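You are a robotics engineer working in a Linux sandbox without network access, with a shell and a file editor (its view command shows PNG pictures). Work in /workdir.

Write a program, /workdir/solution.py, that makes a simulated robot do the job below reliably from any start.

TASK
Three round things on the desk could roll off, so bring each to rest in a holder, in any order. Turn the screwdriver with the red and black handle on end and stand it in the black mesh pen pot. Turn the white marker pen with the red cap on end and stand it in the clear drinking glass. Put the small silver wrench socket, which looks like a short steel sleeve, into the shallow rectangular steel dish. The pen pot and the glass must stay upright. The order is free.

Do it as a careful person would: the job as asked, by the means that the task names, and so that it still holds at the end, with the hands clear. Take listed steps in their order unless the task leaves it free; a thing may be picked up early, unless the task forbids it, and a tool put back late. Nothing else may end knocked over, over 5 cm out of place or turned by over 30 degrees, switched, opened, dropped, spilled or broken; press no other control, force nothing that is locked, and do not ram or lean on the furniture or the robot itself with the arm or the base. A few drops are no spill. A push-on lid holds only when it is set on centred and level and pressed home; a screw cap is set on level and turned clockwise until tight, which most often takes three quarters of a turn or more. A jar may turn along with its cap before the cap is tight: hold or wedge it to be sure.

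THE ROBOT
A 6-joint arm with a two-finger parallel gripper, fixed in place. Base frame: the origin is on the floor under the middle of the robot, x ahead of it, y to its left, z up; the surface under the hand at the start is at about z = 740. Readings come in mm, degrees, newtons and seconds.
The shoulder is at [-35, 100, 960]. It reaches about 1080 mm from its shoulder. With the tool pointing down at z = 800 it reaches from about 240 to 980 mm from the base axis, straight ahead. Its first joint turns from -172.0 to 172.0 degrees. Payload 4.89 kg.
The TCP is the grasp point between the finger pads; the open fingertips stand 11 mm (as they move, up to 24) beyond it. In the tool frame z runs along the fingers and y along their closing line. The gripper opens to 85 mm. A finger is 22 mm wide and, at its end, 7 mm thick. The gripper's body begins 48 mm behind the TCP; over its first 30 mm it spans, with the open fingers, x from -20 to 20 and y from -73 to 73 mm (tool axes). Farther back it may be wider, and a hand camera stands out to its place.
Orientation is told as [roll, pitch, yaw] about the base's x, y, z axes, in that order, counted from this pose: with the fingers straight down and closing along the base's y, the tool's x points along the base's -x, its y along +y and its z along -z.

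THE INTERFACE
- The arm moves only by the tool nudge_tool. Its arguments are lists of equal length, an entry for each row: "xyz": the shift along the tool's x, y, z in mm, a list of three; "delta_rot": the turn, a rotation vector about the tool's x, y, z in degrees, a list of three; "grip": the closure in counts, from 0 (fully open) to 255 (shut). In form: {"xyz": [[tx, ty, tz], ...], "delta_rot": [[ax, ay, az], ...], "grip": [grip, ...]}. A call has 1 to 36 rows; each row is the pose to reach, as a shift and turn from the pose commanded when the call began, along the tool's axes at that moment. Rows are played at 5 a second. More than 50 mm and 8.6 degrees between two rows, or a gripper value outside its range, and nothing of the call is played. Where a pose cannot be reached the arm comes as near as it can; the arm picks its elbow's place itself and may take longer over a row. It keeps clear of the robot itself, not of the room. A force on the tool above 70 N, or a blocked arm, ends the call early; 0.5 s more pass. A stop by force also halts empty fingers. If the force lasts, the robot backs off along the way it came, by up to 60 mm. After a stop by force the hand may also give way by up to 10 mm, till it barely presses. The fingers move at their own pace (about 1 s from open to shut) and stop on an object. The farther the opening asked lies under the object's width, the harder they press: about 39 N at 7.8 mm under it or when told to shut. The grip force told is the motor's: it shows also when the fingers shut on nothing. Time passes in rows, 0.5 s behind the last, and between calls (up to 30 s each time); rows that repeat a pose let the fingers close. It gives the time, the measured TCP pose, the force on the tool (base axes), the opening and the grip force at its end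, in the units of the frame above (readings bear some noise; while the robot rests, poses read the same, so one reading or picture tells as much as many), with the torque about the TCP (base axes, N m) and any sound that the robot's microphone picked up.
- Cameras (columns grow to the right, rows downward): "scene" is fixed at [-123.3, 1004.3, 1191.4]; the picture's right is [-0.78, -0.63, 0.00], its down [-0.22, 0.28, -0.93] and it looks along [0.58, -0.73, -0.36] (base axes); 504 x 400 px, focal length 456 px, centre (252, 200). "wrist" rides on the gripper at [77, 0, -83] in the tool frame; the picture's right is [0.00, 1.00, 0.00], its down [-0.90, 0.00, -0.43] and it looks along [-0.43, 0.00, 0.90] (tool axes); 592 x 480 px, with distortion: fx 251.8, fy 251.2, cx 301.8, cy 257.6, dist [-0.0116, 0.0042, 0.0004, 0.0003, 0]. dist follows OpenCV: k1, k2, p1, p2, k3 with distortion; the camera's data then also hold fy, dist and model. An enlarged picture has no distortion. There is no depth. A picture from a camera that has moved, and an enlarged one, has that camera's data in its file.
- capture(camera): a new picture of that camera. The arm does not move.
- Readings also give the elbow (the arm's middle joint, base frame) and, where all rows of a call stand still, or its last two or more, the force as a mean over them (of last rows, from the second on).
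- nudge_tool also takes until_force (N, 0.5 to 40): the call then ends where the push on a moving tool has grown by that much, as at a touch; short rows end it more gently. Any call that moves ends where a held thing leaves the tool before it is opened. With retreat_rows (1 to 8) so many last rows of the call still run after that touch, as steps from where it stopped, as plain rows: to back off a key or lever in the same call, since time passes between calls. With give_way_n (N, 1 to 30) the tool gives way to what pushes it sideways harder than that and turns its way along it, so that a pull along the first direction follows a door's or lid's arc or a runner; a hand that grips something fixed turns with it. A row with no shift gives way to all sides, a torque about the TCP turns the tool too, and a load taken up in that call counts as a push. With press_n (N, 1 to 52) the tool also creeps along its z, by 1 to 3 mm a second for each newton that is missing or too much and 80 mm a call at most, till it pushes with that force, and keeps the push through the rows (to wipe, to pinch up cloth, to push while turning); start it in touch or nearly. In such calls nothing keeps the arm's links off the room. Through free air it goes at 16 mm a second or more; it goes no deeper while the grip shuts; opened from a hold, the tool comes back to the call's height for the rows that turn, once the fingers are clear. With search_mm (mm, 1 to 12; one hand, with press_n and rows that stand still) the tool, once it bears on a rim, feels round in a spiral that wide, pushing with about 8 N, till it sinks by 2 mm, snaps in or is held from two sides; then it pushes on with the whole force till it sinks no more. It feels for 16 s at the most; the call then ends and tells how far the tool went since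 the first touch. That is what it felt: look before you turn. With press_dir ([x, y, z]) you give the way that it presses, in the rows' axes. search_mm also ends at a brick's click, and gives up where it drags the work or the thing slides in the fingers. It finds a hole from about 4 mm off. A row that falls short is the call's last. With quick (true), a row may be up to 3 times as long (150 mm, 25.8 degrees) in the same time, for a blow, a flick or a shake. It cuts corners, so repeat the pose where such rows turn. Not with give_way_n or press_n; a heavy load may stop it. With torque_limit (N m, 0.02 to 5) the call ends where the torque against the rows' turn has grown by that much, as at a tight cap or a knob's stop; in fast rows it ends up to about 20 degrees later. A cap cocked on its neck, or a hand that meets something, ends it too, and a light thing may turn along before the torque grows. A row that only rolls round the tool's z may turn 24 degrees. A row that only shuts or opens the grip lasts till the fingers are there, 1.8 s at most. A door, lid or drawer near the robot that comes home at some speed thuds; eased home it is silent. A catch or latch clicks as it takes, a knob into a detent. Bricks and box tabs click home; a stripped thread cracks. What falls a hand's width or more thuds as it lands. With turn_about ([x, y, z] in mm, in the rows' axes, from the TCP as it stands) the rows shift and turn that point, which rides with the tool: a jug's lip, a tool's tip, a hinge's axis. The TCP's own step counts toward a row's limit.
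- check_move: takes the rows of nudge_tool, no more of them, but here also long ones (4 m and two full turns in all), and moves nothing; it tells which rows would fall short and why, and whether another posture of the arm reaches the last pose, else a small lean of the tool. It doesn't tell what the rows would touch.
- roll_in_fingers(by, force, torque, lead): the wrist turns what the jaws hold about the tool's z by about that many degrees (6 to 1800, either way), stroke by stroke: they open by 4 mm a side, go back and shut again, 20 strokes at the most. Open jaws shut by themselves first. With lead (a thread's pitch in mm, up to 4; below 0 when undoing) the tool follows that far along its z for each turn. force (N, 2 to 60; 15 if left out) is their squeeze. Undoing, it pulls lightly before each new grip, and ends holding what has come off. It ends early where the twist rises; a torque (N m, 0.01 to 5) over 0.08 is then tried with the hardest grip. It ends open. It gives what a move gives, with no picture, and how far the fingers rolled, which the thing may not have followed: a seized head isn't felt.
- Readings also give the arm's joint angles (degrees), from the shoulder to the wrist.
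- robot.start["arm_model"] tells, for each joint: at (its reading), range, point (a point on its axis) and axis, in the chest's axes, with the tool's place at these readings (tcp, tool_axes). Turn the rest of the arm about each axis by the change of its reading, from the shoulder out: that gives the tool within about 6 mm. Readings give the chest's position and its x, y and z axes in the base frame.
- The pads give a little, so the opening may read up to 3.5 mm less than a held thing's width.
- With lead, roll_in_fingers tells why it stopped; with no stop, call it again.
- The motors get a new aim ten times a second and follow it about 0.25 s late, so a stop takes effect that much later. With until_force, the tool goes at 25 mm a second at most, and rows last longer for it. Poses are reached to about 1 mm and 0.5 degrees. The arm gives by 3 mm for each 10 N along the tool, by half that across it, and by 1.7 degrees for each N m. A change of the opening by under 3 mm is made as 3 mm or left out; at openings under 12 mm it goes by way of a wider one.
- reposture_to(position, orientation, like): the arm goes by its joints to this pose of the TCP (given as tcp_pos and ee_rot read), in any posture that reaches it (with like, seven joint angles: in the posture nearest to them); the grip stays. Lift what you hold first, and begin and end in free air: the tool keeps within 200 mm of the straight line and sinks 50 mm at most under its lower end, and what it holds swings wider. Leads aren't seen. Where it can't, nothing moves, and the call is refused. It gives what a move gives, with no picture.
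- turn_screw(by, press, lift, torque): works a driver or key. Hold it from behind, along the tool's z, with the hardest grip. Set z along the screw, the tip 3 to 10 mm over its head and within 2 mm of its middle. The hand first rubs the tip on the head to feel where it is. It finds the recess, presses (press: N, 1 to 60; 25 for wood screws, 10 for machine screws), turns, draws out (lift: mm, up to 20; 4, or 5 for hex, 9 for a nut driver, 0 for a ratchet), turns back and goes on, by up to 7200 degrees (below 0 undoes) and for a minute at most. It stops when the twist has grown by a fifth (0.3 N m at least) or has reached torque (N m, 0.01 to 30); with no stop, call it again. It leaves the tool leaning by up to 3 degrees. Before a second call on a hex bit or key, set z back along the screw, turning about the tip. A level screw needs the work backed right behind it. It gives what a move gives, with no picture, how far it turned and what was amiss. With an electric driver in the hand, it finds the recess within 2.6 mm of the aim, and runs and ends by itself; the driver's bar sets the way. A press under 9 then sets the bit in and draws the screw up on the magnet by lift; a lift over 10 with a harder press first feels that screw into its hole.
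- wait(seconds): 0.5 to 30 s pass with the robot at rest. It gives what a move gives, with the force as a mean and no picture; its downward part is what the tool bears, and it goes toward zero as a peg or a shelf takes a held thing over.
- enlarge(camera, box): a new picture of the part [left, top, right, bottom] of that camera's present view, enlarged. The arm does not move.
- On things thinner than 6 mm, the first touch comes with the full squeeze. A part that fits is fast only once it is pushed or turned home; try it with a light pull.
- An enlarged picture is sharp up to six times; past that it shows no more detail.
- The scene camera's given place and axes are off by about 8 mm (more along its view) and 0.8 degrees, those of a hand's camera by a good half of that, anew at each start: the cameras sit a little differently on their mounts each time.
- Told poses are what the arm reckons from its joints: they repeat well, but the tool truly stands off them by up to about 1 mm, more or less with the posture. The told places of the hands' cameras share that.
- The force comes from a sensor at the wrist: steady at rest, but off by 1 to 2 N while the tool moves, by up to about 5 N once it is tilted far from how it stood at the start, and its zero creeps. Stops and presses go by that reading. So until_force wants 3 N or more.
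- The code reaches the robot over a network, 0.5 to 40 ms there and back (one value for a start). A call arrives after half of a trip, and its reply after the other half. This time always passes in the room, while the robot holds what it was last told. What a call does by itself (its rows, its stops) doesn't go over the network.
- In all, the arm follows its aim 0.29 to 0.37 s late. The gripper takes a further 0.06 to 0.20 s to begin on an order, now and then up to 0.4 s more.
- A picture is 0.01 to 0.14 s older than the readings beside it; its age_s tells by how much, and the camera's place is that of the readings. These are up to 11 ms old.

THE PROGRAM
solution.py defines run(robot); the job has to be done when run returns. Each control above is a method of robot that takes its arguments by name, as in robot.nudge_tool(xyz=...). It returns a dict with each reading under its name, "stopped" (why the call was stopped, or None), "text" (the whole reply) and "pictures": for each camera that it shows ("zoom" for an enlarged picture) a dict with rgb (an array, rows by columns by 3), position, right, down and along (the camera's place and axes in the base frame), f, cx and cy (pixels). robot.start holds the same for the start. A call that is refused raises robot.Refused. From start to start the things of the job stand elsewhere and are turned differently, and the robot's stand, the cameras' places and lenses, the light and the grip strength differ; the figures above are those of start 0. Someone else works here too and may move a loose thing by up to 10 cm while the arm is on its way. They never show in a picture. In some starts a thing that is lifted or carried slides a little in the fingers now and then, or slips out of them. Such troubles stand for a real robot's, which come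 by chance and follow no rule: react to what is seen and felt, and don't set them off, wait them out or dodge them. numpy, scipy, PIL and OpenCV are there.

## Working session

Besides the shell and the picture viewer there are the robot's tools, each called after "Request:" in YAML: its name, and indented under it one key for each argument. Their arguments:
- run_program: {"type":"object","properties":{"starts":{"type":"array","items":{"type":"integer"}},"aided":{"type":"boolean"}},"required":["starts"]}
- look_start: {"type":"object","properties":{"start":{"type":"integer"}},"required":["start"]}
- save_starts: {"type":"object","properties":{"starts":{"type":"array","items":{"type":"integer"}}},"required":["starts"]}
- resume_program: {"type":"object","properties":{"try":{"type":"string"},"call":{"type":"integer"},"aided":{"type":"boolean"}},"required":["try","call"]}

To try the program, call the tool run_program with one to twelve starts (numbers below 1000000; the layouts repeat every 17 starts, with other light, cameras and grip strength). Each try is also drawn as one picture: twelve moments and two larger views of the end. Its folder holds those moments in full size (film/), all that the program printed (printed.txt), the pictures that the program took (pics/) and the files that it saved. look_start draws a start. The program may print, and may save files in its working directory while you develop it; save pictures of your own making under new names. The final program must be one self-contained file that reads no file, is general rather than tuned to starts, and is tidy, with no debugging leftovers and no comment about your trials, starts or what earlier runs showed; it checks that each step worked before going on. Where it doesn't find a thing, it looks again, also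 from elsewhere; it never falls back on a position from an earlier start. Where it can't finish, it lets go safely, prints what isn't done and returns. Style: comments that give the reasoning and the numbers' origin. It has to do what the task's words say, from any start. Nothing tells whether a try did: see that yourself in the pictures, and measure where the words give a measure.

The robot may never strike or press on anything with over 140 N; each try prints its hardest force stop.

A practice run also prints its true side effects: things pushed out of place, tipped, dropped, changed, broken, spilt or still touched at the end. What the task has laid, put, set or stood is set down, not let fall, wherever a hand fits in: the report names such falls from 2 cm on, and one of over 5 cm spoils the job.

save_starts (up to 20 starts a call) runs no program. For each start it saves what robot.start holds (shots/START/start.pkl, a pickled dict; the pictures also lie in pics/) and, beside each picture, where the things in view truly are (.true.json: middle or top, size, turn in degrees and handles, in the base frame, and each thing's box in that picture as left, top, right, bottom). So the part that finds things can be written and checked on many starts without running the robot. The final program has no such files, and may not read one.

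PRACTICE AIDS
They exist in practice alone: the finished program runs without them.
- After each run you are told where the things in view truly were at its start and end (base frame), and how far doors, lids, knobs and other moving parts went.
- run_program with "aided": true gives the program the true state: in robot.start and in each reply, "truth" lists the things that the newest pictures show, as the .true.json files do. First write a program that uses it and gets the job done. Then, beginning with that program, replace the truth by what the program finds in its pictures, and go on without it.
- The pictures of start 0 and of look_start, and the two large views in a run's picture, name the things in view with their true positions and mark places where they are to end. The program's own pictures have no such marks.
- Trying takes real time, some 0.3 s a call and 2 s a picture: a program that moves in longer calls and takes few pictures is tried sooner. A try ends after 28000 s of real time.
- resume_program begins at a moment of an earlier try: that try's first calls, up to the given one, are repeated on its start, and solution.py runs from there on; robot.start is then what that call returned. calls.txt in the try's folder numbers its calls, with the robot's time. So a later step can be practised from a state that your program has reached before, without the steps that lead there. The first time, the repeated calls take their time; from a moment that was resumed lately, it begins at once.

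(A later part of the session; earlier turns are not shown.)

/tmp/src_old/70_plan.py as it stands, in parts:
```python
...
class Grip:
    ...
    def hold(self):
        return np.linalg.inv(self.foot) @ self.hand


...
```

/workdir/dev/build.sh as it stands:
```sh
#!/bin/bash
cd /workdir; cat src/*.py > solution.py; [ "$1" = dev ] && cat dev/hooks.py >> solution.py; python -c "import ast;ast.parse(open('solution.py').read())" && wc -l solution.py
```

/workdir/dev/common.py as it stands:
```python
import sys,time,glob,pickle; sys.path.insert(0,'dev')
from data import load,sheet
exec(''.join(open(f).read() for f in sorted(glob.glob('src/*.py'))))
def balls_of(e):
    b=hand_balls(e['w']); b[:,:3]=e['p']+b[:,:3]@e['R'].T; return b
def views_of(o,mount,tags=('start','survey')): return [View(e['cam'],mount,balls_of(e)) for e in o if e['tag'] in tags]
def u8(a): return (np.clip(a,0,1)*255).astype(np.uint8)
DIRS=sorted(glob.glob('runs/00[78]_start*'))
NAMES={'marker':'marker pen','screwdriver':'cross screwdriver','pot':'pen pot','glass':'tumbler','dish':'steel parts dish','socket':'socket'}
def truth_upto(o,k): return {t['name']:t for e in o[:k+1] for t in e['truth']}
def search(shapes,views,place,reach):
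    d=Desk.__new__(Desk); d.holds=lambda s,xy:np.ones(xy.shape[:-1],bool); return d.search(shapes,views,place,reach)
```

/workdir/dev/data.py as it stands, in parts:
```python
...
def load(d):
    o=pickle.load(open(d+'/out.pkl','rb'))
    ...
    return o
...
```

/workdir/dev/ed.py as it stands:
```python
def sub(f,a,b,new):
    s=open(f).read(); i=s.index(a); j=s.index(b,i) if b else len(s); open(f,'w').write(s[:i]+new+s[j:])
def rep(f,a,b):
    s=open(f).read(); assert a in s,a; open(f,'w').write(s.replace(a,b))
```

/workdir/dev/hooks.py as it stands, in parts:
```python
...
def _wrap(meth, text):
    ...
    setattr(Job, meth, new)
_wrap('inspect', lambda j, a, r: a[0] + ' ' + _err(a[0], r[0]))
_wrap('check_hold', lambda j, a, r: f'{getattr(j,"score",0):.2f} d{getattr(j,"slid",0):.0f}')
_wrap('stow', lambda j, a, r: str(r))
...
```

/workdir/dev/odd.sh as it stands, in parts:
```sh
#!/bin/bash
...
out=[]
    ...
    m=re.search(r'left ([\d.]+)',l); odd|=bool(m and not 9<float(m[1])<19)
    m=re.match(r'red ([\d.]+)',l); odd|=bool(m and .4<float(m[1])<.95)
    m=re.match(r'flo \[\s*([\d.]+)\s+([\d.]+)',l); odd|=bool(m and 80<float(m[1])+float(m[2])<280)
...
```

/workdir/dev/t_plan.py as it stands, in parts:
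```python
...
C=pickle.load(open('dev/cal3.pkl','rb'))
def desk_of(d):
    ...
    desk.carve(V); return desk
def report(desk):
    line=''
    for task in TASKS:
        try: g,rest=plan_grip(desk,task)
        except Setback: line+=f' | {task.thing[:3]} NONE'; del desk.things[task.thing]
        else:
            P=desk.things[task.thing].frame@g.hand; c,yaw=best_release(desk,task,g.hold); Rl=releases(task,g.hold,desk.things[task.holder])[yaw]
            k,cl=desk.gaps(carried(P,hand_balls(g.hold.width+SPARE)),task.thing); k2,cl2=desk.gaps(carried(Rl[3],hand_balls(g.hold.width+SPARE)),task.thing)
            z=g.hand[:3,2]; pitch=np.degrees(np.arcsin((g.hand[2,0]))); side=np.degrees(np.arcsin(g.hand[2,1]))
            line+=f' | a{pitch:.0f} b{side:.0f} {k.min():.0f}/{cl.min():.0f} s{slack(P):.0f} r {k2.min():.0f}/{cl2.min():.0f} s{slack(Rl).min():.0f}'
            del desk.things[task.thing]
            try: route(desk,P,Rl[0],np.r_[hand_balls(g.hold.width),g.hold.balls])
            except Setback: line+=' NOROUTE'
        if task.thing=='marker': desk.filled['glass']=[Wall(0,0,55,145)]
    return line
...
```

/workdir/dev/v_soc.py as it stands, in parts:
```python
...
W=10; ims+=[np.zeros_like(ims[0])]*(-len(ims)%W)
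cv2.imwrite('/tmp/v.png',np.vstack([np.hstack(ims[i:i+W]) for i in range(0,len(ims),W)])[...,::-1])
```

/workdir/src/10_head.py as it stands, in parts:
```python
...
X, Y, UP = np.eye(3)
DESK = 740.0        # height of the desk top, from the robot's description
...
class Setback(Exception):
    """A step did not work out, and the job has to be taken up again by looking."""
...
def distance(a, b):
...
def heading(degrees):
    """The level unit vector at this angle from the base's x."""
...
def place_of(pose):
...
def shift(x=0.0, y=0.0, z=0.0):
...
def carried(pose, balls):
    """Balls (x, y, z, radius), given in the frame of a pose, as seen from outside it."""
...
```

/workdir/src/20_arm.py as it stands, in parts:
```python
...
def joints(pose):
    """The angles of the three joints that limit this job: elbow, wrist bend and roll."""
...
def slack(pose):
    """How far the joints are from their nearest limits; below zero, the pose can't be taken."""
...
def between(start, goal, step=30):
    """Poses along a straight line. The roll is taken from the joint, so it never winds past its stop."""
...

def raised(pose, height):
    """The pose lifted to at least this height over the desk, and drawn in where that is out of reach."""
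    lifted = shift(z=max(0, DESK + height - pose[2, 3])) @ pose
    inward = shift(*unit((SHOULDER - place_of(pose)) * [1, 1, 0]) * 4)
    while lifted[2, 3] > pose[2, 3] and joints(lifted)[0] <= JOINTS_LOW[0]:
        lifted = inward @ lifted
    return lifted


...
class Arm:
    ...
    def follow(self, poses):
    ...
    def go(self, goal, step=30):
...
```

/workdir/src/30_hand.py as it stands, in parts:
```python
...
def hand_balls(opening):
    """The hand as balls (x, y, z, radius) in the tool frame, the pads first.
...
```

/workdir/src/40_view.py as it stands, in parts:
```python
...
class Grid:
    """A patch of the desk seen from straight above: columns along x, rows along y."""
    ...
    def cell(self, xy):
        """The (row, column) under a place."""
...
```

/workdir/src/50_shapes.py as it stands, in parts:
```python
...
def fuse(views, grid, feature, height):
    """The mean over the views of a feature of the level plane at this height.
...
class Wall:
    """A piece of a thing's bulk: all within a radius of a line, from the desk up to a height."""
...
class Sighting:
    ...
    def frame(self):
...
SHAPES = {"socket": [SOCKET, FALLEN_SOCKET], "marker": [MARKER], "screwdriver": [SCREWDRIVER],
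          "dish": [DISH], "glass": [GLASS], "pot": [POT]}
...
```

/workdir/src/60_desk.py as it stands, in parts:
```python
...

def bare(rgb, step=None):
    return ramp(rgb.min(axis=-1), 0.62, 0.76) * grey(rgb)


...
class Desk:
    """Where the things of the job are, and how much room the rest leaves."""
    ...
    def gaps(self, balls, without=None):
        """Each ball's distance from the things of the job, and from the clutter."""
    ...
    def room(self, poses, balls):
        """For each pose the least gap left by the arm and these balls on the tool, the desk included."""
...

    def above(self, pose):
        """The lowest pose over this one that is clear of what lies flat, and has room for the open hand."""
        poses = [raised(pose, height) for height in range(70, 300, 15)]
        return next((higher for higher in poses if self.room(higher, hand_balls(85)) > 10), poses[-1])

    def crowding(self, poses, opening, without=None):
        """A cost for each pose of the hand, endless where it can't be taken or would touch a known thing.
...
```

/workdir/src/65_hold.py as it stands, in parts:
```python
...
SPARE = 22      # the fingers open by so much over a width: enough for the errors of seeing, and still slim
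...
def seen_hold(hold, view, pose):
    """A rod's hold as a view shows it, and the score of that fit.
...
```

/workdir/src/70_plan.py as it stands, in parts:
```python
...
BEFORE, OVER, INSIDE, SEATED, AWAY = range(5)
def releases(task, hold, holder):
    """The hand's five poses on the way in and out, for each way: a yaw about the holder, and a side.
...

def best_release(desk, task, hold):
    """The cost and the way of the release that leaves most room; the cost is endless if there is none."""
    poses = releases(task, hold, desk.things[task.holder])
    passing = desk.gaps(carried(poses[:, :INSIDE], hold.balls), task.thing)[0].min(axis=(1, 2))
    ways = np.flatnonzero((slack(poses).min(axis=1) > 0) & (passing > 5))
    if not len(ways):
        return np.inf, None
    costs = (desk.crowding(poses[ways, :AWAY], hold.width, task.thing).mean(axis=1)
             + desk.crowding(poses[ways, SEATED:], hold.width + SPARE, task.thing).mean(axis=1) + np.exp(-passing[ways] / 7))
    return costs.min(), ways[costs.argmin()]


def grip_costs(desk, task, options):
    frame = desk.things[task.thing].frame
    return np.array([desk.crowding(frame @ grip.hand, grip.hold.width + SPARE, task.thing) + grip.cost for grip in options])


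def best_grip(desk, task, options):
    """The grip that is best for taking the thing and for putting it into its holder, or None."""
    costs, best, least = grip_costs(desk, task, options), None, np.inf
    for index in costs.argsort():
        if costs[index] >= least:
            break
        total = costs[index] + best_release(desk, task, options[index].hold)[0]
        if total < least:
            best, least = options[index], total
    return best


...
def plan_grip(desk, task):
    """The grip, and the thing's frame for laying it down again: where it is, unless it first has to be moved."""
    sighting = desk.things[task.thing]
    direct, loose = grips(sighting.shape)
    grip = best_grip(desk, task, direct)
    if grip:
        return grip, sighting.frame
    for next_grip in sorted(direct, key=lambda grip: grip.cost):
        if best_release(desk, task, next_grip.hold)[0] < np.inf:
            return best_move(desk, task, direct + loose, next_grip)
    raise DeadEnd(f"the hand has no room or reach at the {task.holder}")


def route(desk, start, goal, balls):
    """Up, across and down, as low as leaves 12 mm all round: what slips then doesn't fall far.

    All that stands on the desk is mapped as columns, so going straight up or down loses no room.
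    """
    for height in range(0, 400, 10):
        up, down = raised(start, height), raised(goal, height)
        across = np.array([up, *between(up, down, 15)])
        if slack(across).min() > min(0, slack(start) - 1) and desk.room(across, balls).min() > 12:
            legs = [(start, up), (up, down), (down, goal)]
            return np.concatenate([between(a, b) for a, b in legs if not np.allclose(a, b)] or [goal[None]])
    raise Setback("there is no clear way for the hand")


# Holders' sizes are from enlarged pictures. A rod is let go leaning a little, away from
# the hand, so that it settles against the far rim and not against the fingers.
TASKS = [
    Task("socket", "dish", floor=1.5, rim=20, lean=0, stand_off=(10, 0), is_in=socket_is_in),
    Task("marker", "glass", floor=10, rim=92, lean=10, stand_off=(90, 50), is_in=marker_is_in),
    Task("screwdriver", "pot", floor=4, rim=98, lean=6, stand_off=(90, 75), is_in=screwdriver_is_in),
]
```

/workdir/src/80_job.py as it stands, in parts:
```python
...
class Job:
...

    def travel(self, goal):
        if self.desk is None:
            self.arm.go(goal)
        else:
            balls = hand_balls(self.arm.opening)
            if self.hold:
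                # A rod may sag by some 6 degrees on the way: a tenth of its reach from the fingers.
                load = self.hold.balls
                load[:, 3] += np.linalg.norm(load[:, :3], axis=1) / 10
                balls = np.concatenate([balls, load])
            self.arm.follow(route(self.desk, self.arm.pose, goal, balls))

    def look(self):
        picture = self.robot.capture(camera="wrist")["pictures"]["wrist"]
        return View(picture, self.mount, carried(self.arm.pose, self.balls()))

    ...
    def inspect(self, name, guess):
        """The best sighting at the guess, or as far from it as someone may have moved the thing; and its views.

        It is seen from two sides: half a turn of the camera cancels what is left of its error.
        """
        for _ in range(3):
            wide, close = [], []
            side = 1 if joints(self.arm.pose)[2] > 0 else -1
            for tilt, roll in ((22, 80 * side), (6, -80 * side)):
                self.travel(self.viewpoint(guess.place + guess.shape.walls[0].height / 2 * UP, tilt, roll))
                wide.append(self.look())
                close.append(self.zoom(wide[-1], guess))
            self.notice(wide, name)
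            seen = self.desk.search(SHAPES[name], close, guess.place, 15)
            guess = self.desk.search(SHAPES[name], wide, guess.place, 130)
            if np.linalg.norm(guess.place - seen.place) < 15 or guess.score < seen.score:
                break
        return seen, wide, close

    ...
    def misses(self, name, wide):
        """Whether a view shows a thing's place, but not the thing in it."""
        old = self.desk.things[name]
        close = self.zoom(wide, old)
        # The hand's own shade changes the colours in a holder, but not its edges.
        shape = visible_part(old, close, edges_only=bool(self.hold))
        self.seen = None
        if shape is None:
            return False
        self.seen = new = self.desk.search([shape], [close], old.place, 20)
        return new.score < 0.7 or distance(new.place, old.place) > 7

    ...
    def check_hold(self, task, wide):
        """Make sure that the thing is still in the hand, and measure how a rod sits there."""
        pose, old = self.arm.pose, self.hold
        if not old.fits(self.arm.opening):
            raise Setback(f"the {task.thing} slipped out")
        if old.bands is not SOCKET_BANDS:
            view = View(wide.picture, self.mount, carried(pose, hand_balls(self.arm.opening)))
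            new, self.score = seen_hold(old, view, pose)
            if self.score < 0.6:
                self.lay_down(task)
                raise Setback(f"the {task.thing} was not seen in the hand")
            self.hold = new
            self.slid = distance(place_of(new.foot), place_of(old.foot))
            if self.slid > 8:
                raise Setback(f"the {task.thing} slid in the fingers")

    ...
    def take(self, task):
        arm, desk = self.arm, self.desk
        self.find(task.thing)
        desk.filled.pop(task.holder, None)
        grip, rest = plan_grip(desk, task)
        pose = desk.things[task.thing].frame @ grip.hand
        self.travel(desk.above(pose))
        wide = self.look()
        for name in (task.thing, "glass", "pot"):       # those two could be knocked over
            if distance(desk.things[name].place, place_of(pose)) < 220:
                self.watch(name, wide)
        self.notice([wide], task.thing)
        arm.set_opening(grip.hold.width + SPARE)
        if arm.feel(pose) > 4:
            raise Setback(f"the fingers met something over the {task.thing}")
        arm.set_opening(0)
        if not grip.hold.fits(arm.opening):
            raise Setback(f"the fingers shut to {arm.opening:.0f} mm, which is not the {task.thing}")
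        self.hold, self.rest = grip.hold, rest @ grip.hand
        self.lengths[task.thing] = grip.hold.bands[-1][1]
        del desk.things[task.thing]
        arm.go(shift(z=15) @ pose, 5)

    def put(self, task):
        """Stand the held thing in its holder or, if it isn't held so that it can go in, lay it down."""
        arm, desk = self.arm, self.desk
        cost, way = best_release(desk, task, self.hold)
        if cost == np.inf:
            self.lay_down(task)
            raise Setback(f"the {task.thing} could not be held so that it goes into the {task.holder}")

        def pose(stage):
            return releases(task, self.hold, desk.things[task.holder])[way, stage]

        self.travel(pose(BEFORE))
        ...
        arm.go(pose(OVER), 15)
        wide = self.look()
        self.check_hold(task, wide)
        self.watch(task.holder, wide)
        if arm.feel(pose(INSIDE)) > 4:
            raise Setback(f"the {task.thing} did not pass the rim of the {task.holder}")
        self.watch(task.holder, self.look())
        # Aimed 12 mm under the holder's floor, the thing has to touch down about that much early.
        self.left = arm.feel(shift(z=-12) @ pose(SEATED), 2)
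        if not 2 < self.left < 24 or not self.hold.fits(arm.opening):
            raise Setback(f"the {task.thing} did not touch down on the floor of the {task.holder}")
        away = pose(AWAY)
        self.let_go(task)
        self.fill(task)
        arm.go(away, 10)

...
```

```bash
cd /workdir && cat > dev/v_route.py <<'E'
exec(open('dev/t_plan.py').read().split("def report")[0])
import os
def one(d):
    cv2.setNumThreads(1); desk=desk_of(d); o=load(d); V=views_of(o,C[d]); g=Grid((600,380),450,2.5); line=d[-2:]
    im=u8(np.dstack([fuse(V,g,lambda c,s,k=k:c[...,k],10) for k in range(3)])*.8).copy(); txt=[]
    for task,col in zip(TASKS,((255,0,255),(0,200,0),(0,0,255))):
        gr,rest=plan_grip(desk,task); P=shift(z=15)@desk.things[task.thing].frame@gr.hand
        c,way=best_release(desk,task,gr.hold); Rl=releases(task,gr.hold,desk.things[task.holder])[way]; del desk.things[task.thing]
        job=Job.__new__(Job); job.desk=desk; job.hold=gr.hold; job.arm=type('A',(),{})(); job.arm.pose=P; job.arm.opening=gr.hold.width; out=[]; job.arm.follow=out.append
        t=time.time(); job.travel(Rl[0]); t=time.time()-t; R=np.concatenate([P[None],out[0],Rl[1:3]]); B=carried(R,gr.hold.balls)
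        mid=B[:,:,:3].mean(1); low=(B[...,2]-B[...,3]).min(1)-DESK
        cv2.polylines(im,[((mid[:,:2]-g.corner)/2.5).astype(np.int32)],False,col,1)
        txt.append(f"{low.max():.0f}/{len(out[0])}"); line+=f" | {task.thing[:3]} h{low.max():.0f} n{len(out[0])} edge{desk.inland[desk.grid.cell(mid)].min():.0f} {t:.1f}s"
        if task.thing=='marker': desk.filled['glass']=[Wall(0,0,55,145)]
    im=im[::-1].copy(); cv2.putText(im,d[-2:]+' '+' '.join(txt),(3,350),0,.5,(255,255,0),1); return line,im
from multiprocessing import Pool
R=Pool(2).map(one,DIRS); ims=[r[1] for r in R]; ims+=[0*ims[0]]
if len(sys.argv)>1: print('\n'.join(r[0] for r in R))
cv2.imwrite('/tmp/v.png',np.vstack([np.hstack(ims[i:i+6]) for i in range(0,18,6)])[...,::-1])
E
python dev/v_route.py
```

```text
(no output)
```

View /tmp/v.png

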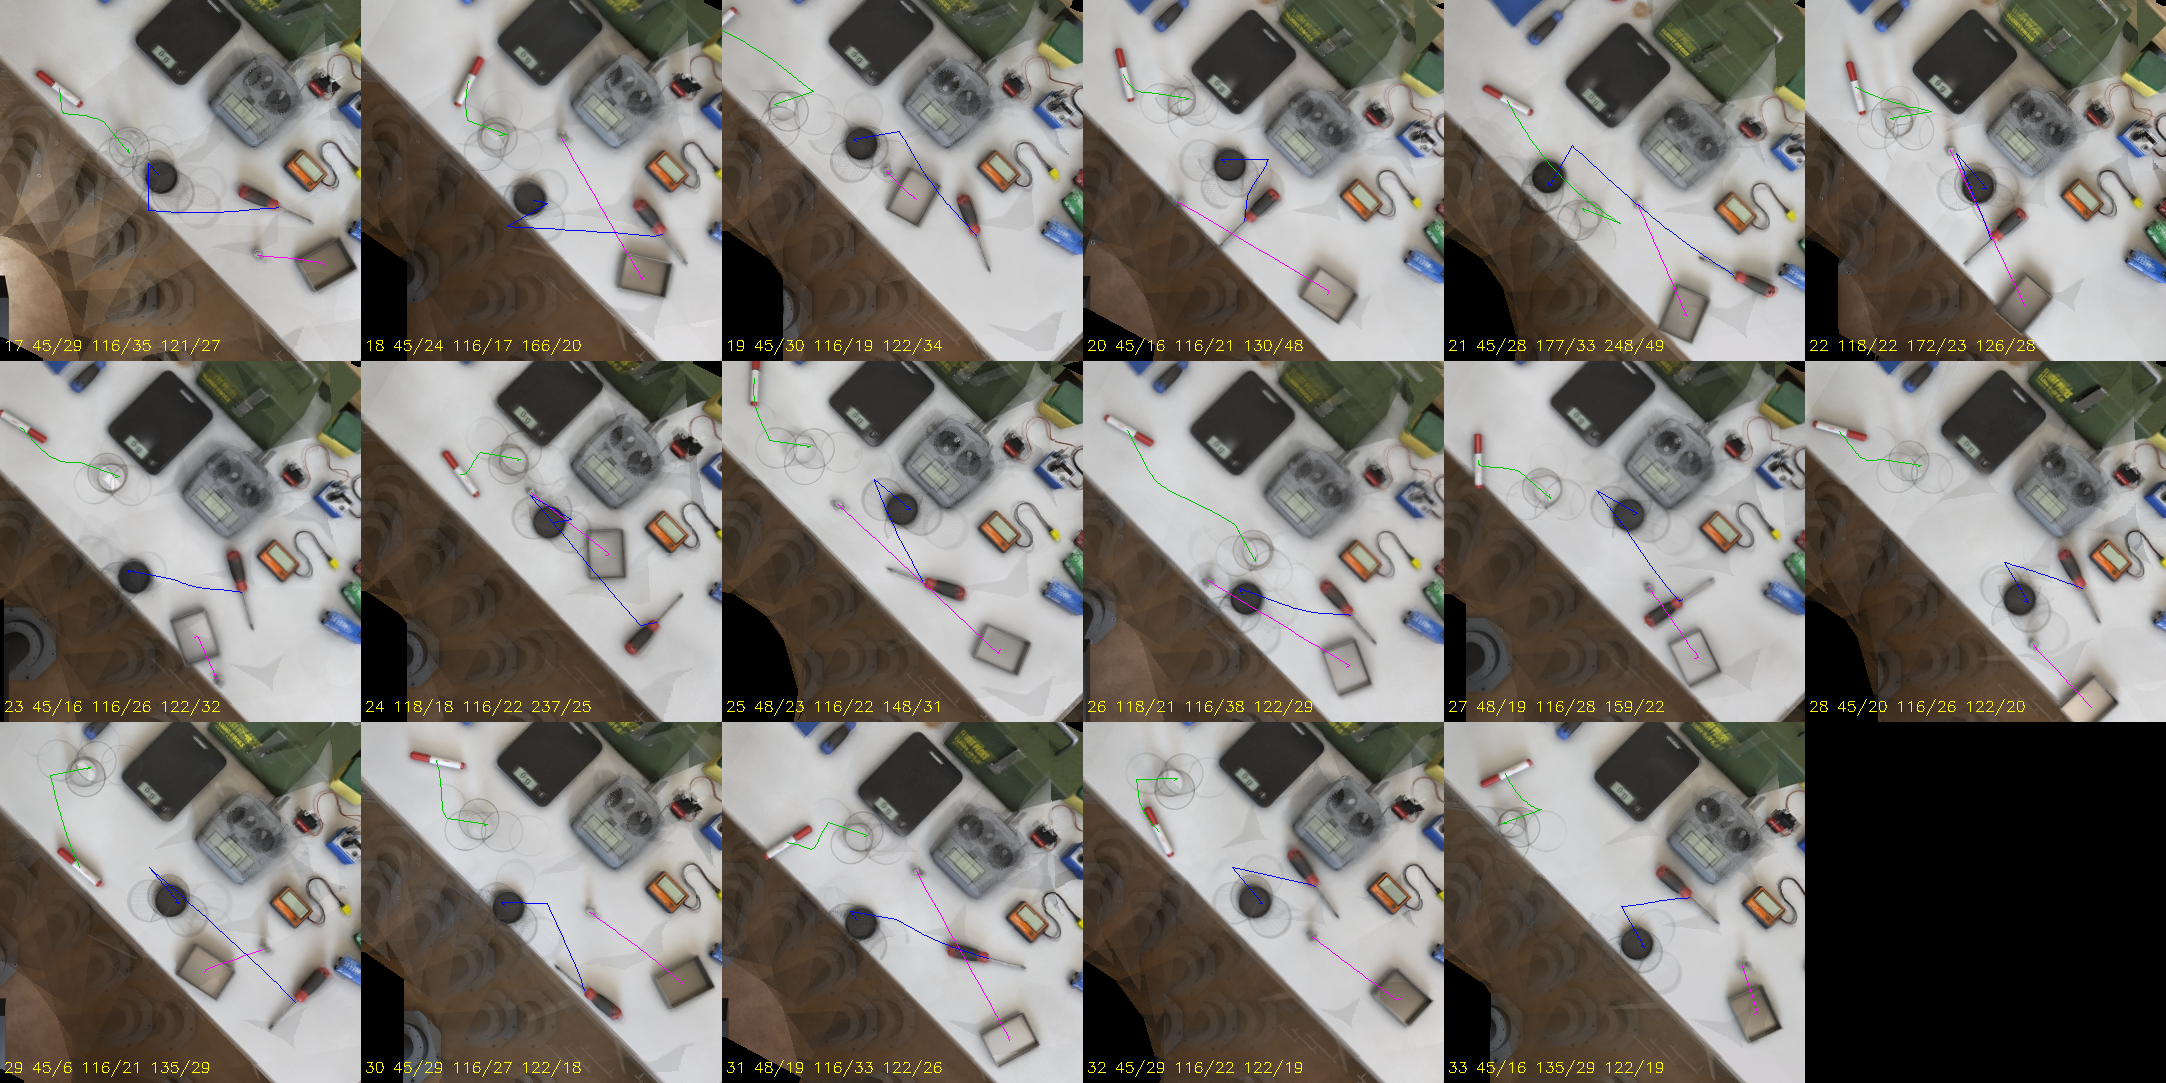

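```bash
cd /workdir && python dev/t_plan.py > /tmp/plan_old.txt; cat > /tmp/ed1.py <<'E'
exec(open('dev/ed.py').read())
f='src/60_desk.py'
rep(f,'''def bare(''','''TALL = ("glass", "pot")     # they can be knocked over, and are too deep for the fingers


def bare(''')
rep(f,'''    def above(self''','''    def peril(self, poses, load):
        """For each pose, a cost for how badly a slip of the load would end.

        It may roll off the desk, the sooner the nearer the edge and the longer the
        fall, or it may land on the clutter, or on or in a tall holder.
        """
        balls = carried(poses, load)
        middle, fall = balls.mean(axis=-2)[..., :2], (balls[..., 2] - balls[..., 3]).min(axis=-1) - DESK
        cell = self.grid.cell(middle)
        return (fall / 600 + np.exp(-self.inland[cell] / (25 + fall / 3)) + np.exp(-self.distances[..., 0][cell] / 20) / 2
                + sum(np.exp(-(distance(middle, self.things[name].place[:2]) / 55) ** 2) for name in TALL))

    def above(self''')
f='src/70_plan.py'
sub(f,'def best_release(','def grip_costs','''def best_release(desk, task, hold, start):
    """The cost and the way of the best release for a hand that comes from start; endless if there is none."""
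    poses = releases(task, hold, desk.things[task.holder])
    passing = desk.gaps(carried(poses[:, :INSIDE], hold.balls), task.thing)[0].min(axis=(1, 2))
    ways = np.flatnonzero((slack(poses).min(axis=1) > 0) & (passing > 5))
    if not len(ways):
        return np.inf, None
    poses, before = poses[ways], poses[ways, BEFORE]
    costs = (desk.crowding(poses[:, :AWAY], hold.width, task.thing).mean(axis=1) + np.exp(-passing[ways] / 7)
             + desk.crowding(poses[:, SEATED:], hold.width + SPARE, task.thing).mean(axis=1) + 2 * desk.peril(before, hold.balls)
             + distance(place_of(before), place_of(start)) / 1000 + np.abs(joints(before) - joints(start))[:, 2] / 500)
    return costs.min(), ways[costs.argmin()]


''')
rep(f,'''        total = costs[index] + best_release(desk, task, options[index].hold)[0]
        if total < least:
            best, least = options[index], total
''','''        grip = options[index]
        total = costs[index] + best_release(desk, task, grip.hold, desk.things[task.thing].frame @ grip.hand)[0]
        if total < least:
            best, least = grip, total
''')
rep(f,'best_release(desk, task, next_grip.hold)[0]','best_release(desk, task, next_grip.hold, sighting.frame @ next_grip.hand)[0]')
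sub(f,'def route(','# Holders','''def lowest_way(desk, start, goal, balls, share=0.0, aside=0.0):
    """Up, across and down, as low as leaves 12 mm all round; None if no height will do.

    The way across may bend aside, at some share of its length. All that stands on the
    desk is mapped as columns, so going straight up or down loses no room.
    """
    left = np.cross(UP, heading(np.degrees(np.arctan2(*place_of(goal - start)[1::-1]))))
    for height in range(int(min(start[2, 3], goal[2, 3]) - DESK), 400, 10):
        corners = [raised(start, height), raised(goal, height)]
        if aside:
            straight = [corners[0], *between(*corners, 15)]
            corners.insert(1, shift(*aside * left) @ straight[int(share * len(straight))])
        across = np.array([corners[0], *through(corners, 15)])
        if slack(across).min() > min(0, slack(start) - 1) and desk.room(across, balls).min() > 12:
            return through([start, *corners, goal])
    return None


def route(desk, start, goal, balls, load=None):
    """The lowest straight way; with a load, the way on which a slip would do least harm."""
    bends = [] if load is None else product((0, 0.3, 0.6), (-130, -65, 65, 130))
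    ways = [way for bend in ((), *bends) if (way := lowest_way(desk, start, goal, balls, *bend)) is not None]
    if not ways:
        raise Setback("there is no clear way for the hand")
    return ways[0] if load is None else min(ways, key=lambda way: desk.peril(way, load).sum())


''')
rep('src/20_arm.py','''def raised(''','''def through(corners, step=30):
    """Poses along straight lines from corner to corner."""
    legs = [between(a, b, step) for a, b in zip(corners, corners[1:]) if not np.allclose(a, b)]
    return np.concatenate(legs or [corners[-1:]])


def raised(''')
f='src/80_job.py'
sub(f,'    def travel(','    def look(','''    def travel(self, goal):
        if self.desk is None:
            self.arm.go(goal)
            return
        balls, load = hand_balls(self.arm.opening), None
        if self.hold:
            # A rod may sag by some 6 degrees on the way: a tenth of its reach from the fingers.
            load = self.hold.balls
            load[:, 3] += np.linalg.norm(load[:, :3], axis=1) / 10
            balls = np.concatenate([balls, load])
        self.arm.follow(route(self.desk, self.arm.pose, goal, balls, load))

''')
rep(f,'best_release(desk, task, self.hold)','best_release(desk, task, self.hold, arm.pose)')
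rep(f,'''(task.thing, "glass", "pot"):       # those two could be knocked over''','(task.thing, *TALL):')
rep('dev/t_plan.py','best_release(desk,task,g.hold)','best_release(desk,task,g.hold,P)')
rep('dev/v_route.py','best_release(desk,task,gr.hold)','best_release(desk,task,gr.hold,P)')
E
python /tmp/ed1.py; time python dev/t_plan.py > /tmp/plan_new.txt; cat /tmp/plan_new.txt; python dev/v_route.py v | cut -c1-110 | head -5
```

```text
17 | a10 b0 66/72 s36 r 20/40 s16 | a30 b0 17/127 s36 r 20/115 s24 | a19 b5 81/25 s10 r 14/177 s14
18 | a0 b0 63/34 s59 r 25/55 s44 | a25 b0 112/9 s21 r 20/130 s24 | a19 b5 20/2 s10 r 14/206 s13
19 | a-10 b-0 28/86 s46 r 23/101 s47 | a30 b0 165/207 s27 r 20/106 s26 | a34 b0 128/95 s34 r 16/139 s22
20 | a0 b0 69/217 s15 r 25/172 s59 | a30 b0 123/37 s40 r 20/76 s26 | a34 b0 84/186 s9 r 16/30 s18
21 | a0 b0 37/63 s49 r 25/184 s55 | a30 b0 56/51 s38 r 20/106 s26 | a34 b0 40/50 s20 r 16/108 s23
22 | a0 b0 21/38 s46 r 25/202 s45 | a30 b0 112/37 s47 r 20/104 s23 | a34 b0 76/113 s15 r 16/42 s24
23 | a0 b0 33/234 s44 r 25/206 s37 | a30 b0 54/81 s35 r 20/75 s26 | a39 b0 56/68 s28 r 17/124 s27
24 | a0 b0 12/64 s61 r 25/63 s51 | a30 b0 88/113 s38 r 20/67 s34 | a14 b-5 84/89 s13 r 14/137 s15
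25 | a0 b0 52/126 s39 r 25/142 s49 | a30 b0 53/104 s14 r 20/99 s13 | a39 b0 54/138 s27 r 17/92 s21
26 | a0 b0 26/204 s20 r 25/150 s59 | a30 b0 236/50 s36 r 20/116 s21 | a29 b0 14/57 s30 r 15/205 s21
27 | a0 b0 35/130 s49 r 25/192 s62 | a30 b0 63/225 s13 r 20/91 s22 | a34 b0 55/49 s17 r 16/97 s20
28 | a0 b0 30/190 s44 r 25/207 s40 | a30 b0 12/87 s38 r 20/97 s20 | a34 b0 90/35 s27 r 16/163 s20
29 | a0 b0 69/54 s52 r 25/49 s45 | a30 b0 87/175 s36 r 20/85 s28 | a39 b0 107/117 s33 r 17/84 s20
30 | a10 b0 93/71 s37 r 19/46 s20 | a30 b0 166/95 s35 r 20/92 s20 | a39 b0 87/226 s35 r 17/227 s26
31 | a0 b0 61/31 s65 r 25/151 s44 | a25 b0 23/66 s59 r 20/70 s28 | a24 b0 97/32 s10 r 15/209 s17
32 | a-10 b-0 56/152 s55 r 25/111 s26 | a35 b0 101/181 s26 r 21/115 s20 | a39 b0 94/38 s30 r 17/114 s20
33 | a0 b0 34/88 s30 r 25/130 s23 | a35 b0 30/183 s32 r 21/136 s29 | a34 b0 95/28 s24 r 16/100 s15
17 | soc h45 n8 edge107 0.1s | mar h116 n17 edge51 0.1s | scr h121 n27 edge76 0.4s
18 | soc h45 n14 edge124 0.2s | mar h119 n23 edge93 0.6s | scr h121 n30 edge54 0.3s
19 | soc h45 n4 edge144 0.1s | mar h116 n18 edge65 0.2s | scr h143 n24 edge153 0.5s
20 | soc h45 n16 edge17 0.2s | mar h116 n21 edge136 0.2s | scr h250 n26 edge102 0.7s
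21 | soc h45 n12 edge76 0.1s | mar h116 n18 edge65 0.3s | scr h122 n38 edge62 0.6s
real	0m37.687s
user	1m8.077s
sys	0m2.207s
```

View /tmp/v.png

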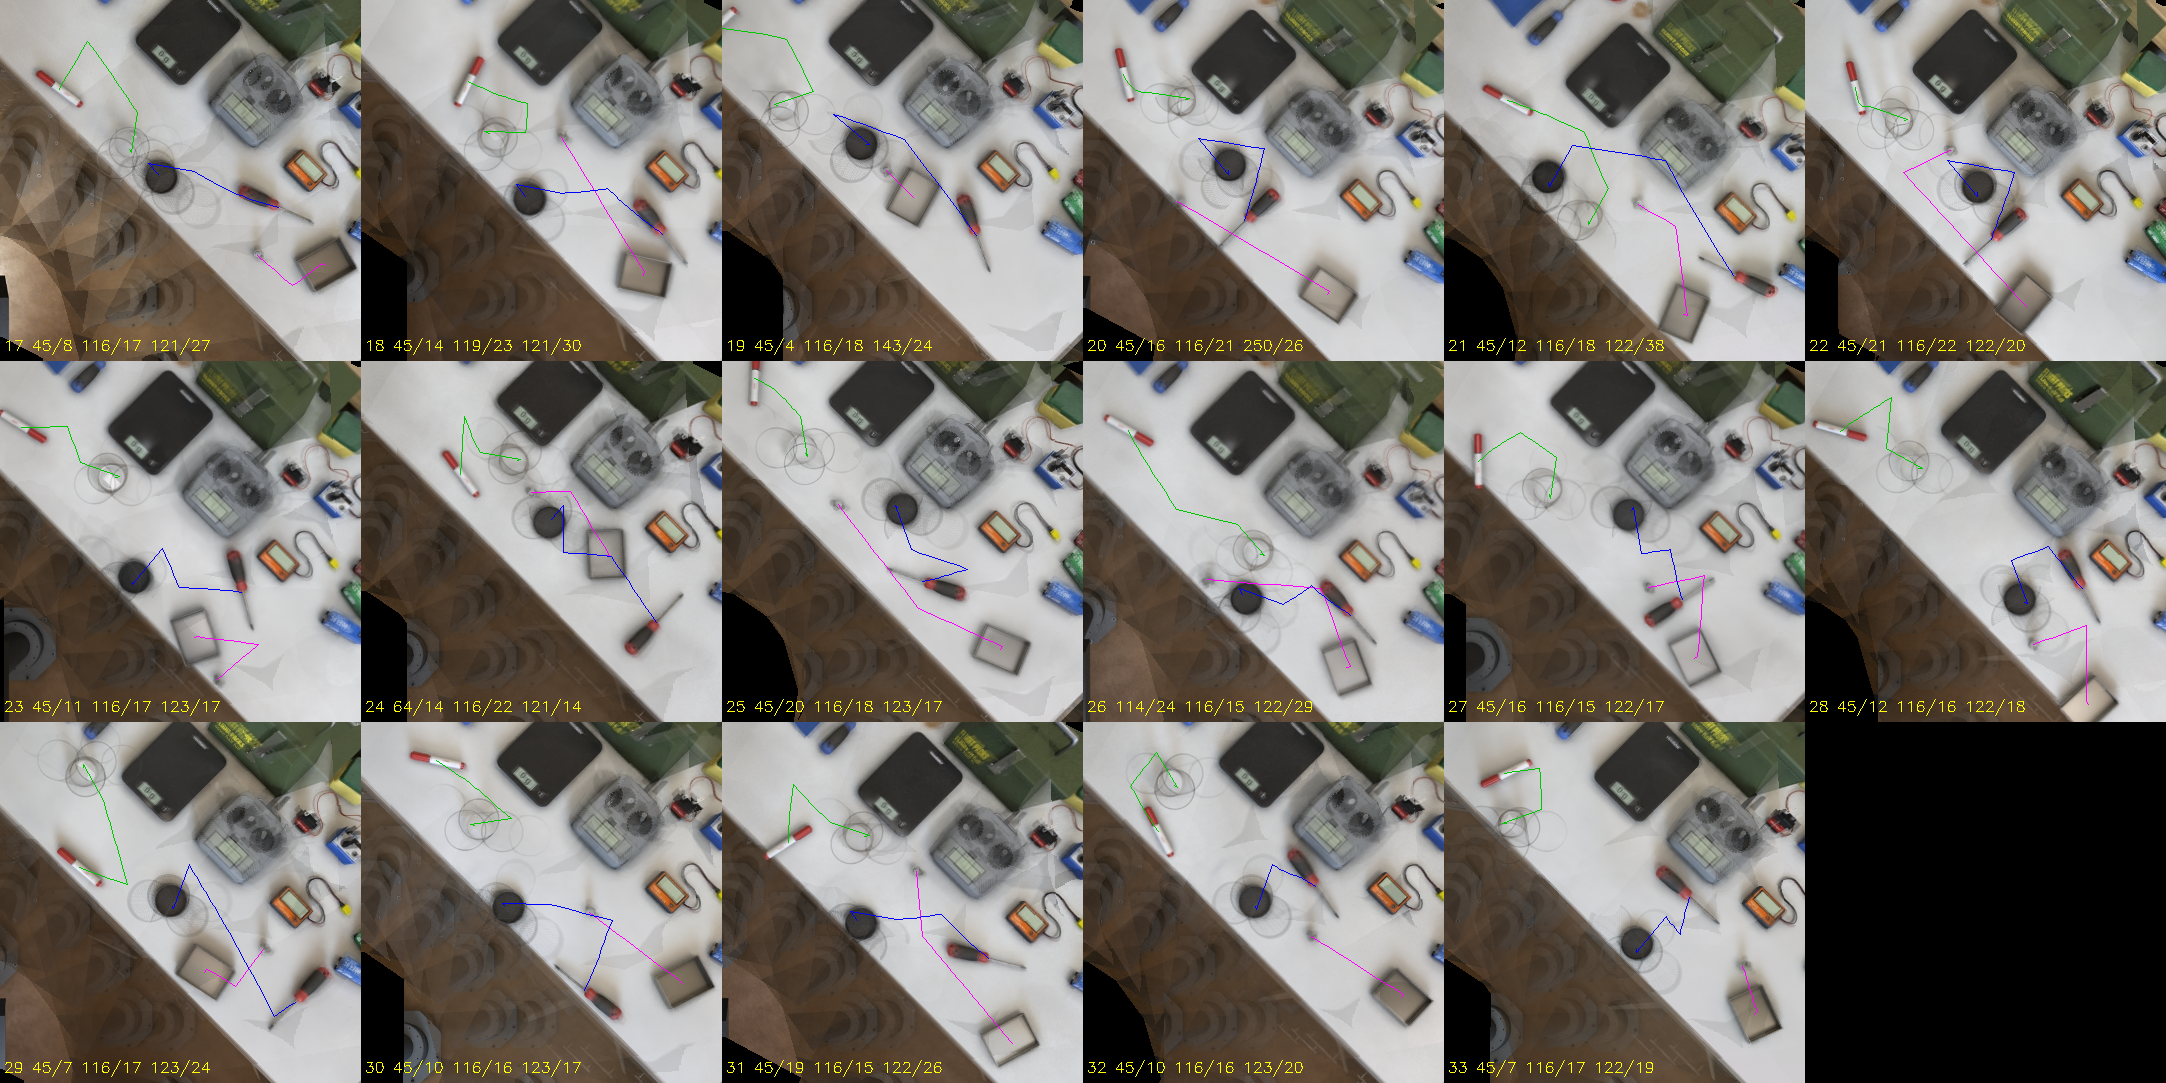

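```bash
cd /workdir && python - <<'E'
exec(open('dev/ed.py').read())
rep('src/60_desk.py','(fall / 600 + np.exp','((fall / 230) ** 2 + np.exp')
sub('src/70_plan.py','def route(','# Holders','''def route(desk, start, goal, balls, load=None):
    """The lowest straight way; with a load, a short way on which a slip would do little harm."""
    def cost(way):
        return desk.peril(way, load).sum() + distance(place_of(way[1:]), place_of(way[:-1])).sum() / 70

    bends = [] if load is None else product((0, 0.3, 0.6), (-130, -65, 65, 130))
    ways = [way for bend in ((), *bends) if (way := lowest_way(desk, start, goal, balls, *bend)) is not None]
    if not ways:
        raise Setback("there is no clear way for the hand")
    return ways[0] if load is None else min(ways, key=cost)


''')
E
python dev/v_route.py v | sed 's/ [0-9.]*s//g'; python -c "
import cv2; im=cv2.imread('/tmp/v.png'); cv2.imwrite('/tmp/v.png',cv2.resize(im,None,fx=.7,fy=.7,interpolation=cv2.INTER_AREA))"
```

```text
17 |oc h45 n7 edge107 | mar h116 n16 edge51 |cr h121 n27 edge76
18 |oc h45 n14 edge124 | mar h119 n23 edge93 |cr h121 n30 edge54
19 |oc h45 n4 edge144 | mar h116 n18 edge65 |cr h122 n24 edge153
20 |oc h45 n16 edge17 | mar h116 n21 edge136 |cr h250 n26 edge102
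21 |oc h45 n11 edge76 | mar h116 n18 edge65 |cr h122 n38 edge62
22 |oc h45 n21 edge54 | mar h116 n22 edge119 |cr h122 n20 edge113
23 |oc h45 n8 edge28 | mar h116 n18 edge124 |cr h123 n17 edge45
24 |oc h64 n14 edge173 | mar h116 n22 edge79 |cr h121 n13 edge124
25 |oc h45 n20 edge65 | mar h116 n18 edge139 |cr h123 n19 edge122
26 |oc h45 n17 edge0 | mar h116 n17 edge161 |cr h122 n29 edge76
27 |oc h45 n16 edge74 | mar h116 n15 edge54 |cr h122 n18 edge158
28 |oc h45 n7 edge54 | mar h116 n16 edge93 |cr h122 n19 edge119
29 |oc h45 n6 edge79 | mar h116 n18 edge43 |cr h123 n22 edge133
30 |oc h45 n10 edge178 | mar h116 n16 edge122 |cr h123 n16 edge31
31 |oc h45 n19 edge102 | mar h116 n16 edge65 |cr h122 n26 edge51
32 |oc h45 n10 edge133 | mar h116 n16 edge48 |cr h123 n20 edge88
33 |oc h45 n7 edge141 | mar h116 n17 edge31 |cr h122 n20 edge40
```

View /tmp/v.png

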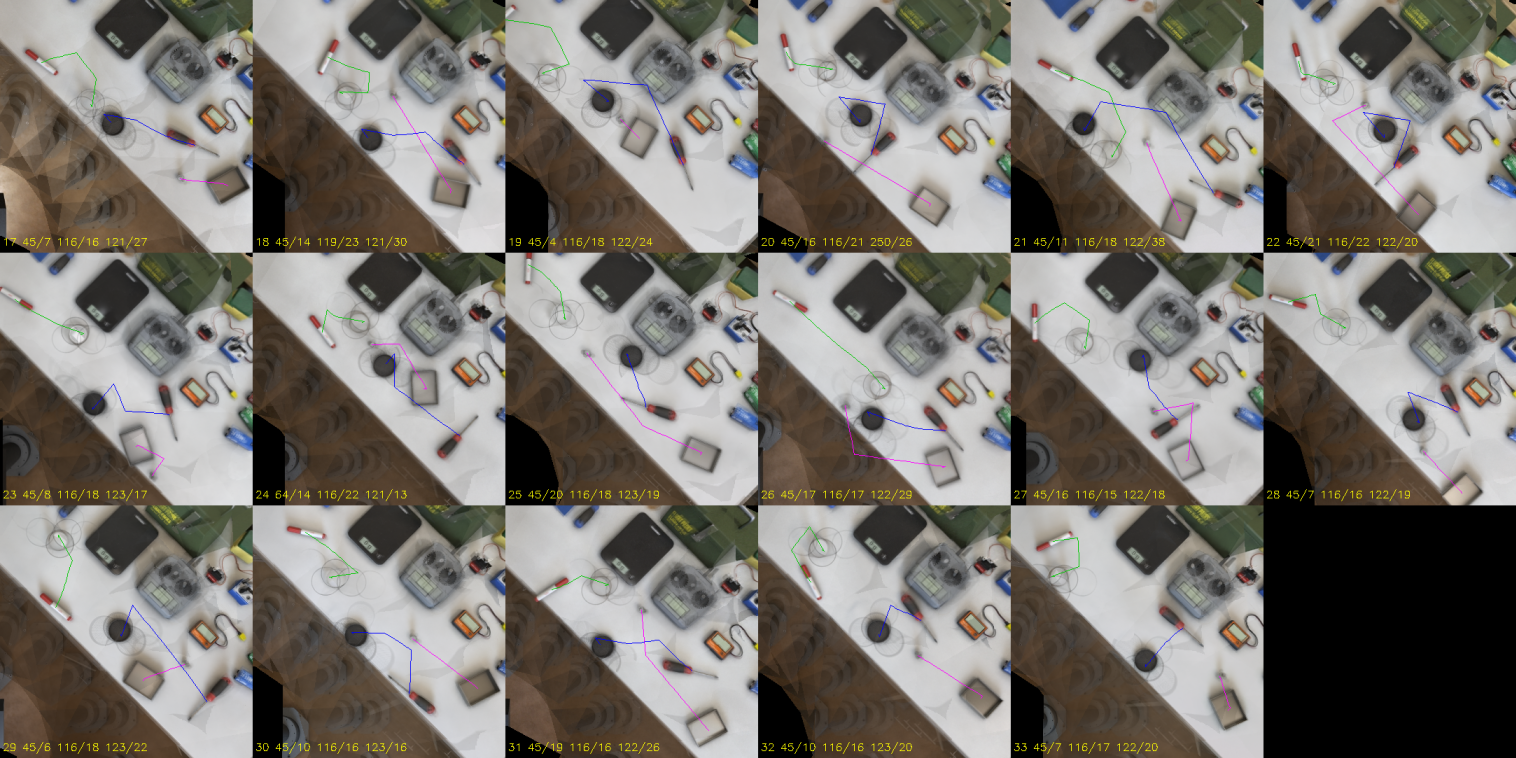

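```bash
cd /workdir && python - <<'E'
exec(open('dev/ed.py').read())
sub('src/60_desk.py','        cell = self.grid.cell(middle)','    def above','''        cell = self.grid.cell(middle)
        off_desk = np.exp(-self.inland[cell] / (25 + fall / 3)) + 3 * (self.inland[cell] < 10)
        on_tall = sum(np.exp(-(distance(middle, self.things[name].place[:2]) / 55) ** 2) for name in TALL)
        return (fall / 230) ** 2 + off_desk + on_tall + np.exp(-self.distances[..., 0][cell] / 20) / 2

''')
sub('src/70_plan.py','def best_release(','def grip_costs','''def best_release(desk, task, hold, start):
    """The cost and the way of the best release for a hand that comes from start; endless if there is none."""
    poses = releases(task, hold, desk.things[task.holder])
    passing = desk.gaps(carried(poses[:, :INSIDE], hold.balls), task.thing)[0].min(axis=-1)
    ways = np.flatnonzero((slack(poses).min(axis=1) > 0) & (passing.min(axis=1) > 5))
    if not len(ways):
        return np.inf, None
    poses, before = poses[ways], poses[ways, BEFORE]
    tight = (desk.crowding(poses[:, :AWAY], hold.width, task.thing).mean(axis=1)
             + desk.crowding(poses[:, SEATED:], hold.width + SPARE, task.thing).mean(axis=1)
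             + np.exp(([25, 0] - passing[ways]) / 7).sum(axis=1))        # a route wants 25 mm round a rod
    far = distance(place_of(before), place_of(start)) / 1000 + np.abs(joints(before) - joints(start))[:, 2] / 500
    costs = tight + far + 2 * desk.peril(before, hold.balls)
    return costs.min(), ways[costs.argmin()]


''')
E
python dev/v_route.py v | sed 's/ [0-9.]*s\b//g' | awk '{print}' | grep -E "^(20|21|24|26|33)"
```

```text
20 | soc h45 n16 edge17 | mar h116 n21 edge136 | scr h122 n18 edge102
21 | soc h45 n11 edge76 | mar h116 n18 edge65 | scr h122 n38 edge62
24 | soc h64 n14 edge173 | mar h116 n22 edge79 | scr h121 n13 edge124
26 | soc h114 n23 edge40 | mar h116 n17 edge161 | scr h122 n29 edge76
33 | soc h45 n7 edge141 | mar h116 n17 edge31 | scr h122 n20 edge40
```

```bash
cd /workdir && cat > /tmp/ed1.py <<'E'
exec(open('dev/ed.py').read())
f='src/80_job.py'
rep(f,'''        self.seen = None
''','')
rep(f,'self.seen = new =','new =')
rep(f,'''            new, self.score = seen_hold(old, view, pose)
            if self.score < 0.6:''','''            new, score = seen_hold(old, view, pose)
            if score < 0.6:''')
rep(f,'''            self.slid = distance(place_of(new.foot), place_of(old.foot))
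            if self.slid > 8:''','''            if distance(place_of(new.foot), place_of(old.foot)) > 8:''')
rep(f,'self.left = arm.feel','early = arm.feel')
rep(f,'2 < self.left < 24','2 < early < 24')
rep(f,'''            guess = self.desk.search(SHAPES[name], wide, guess.place, 130)
            if np.linalg.norm(guess.place - seen.place) < 15 or guess.score < seen.score:''','''            guess = self.desk.search(SHAPES[name], wide, guess.place, 200)
            if distance(guess.place, seen.place) < 15 or guess.score < max(0.6, seen.score):''')
rep(f,'or as far from it as someone may have moved the thing;','or as far from it as the thing may have strayed;')
f='dev/hooks.py'
rep(f,"_wrap('inspect'","""LAST={}
def _keep(owner,name,f):
    old=owner[name] if isinstance(owner,dict) else getattr(owner,name)
    def new(*a,**k):
        r=old(*a,**k); LAST.update(f(a,r)); return r
    owner.__setitem__(name,new) if isinstance(owner,dict) else setattr(owner,name,new)
_keep(Desk,'search',lambda a,r:dict(seen=r)); _keep(globals(),'visible_part',lambda a,r:dict(seen=None))
_keep(Arm,'feel',lambda a,r:dict(left=r)); _keep(globals(),'seen_hold',lambda a,r:dict(score=r[1],slid=distance(place_of(r[0].foot),place_of(a[0].foot))))
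_wrap('inspect'""")
rep(f,'''getattr(j,"score",0)''','LAST.get("score",0)'); rep(f,'''getattr(j,"slid",0)''','LAST.get("slid",0)')
rep(f,'j.seen',"LAST['seen']"); rep(f,'j.left',"LAST['left']")
E
python /tmp/ed1.py; dev/build.sh dev; sed -i 's/.4<float(m\[1\])<.95/.2<float(m[1])<.7/' dev/odd.sh
```

```text
1438 solution.py
```

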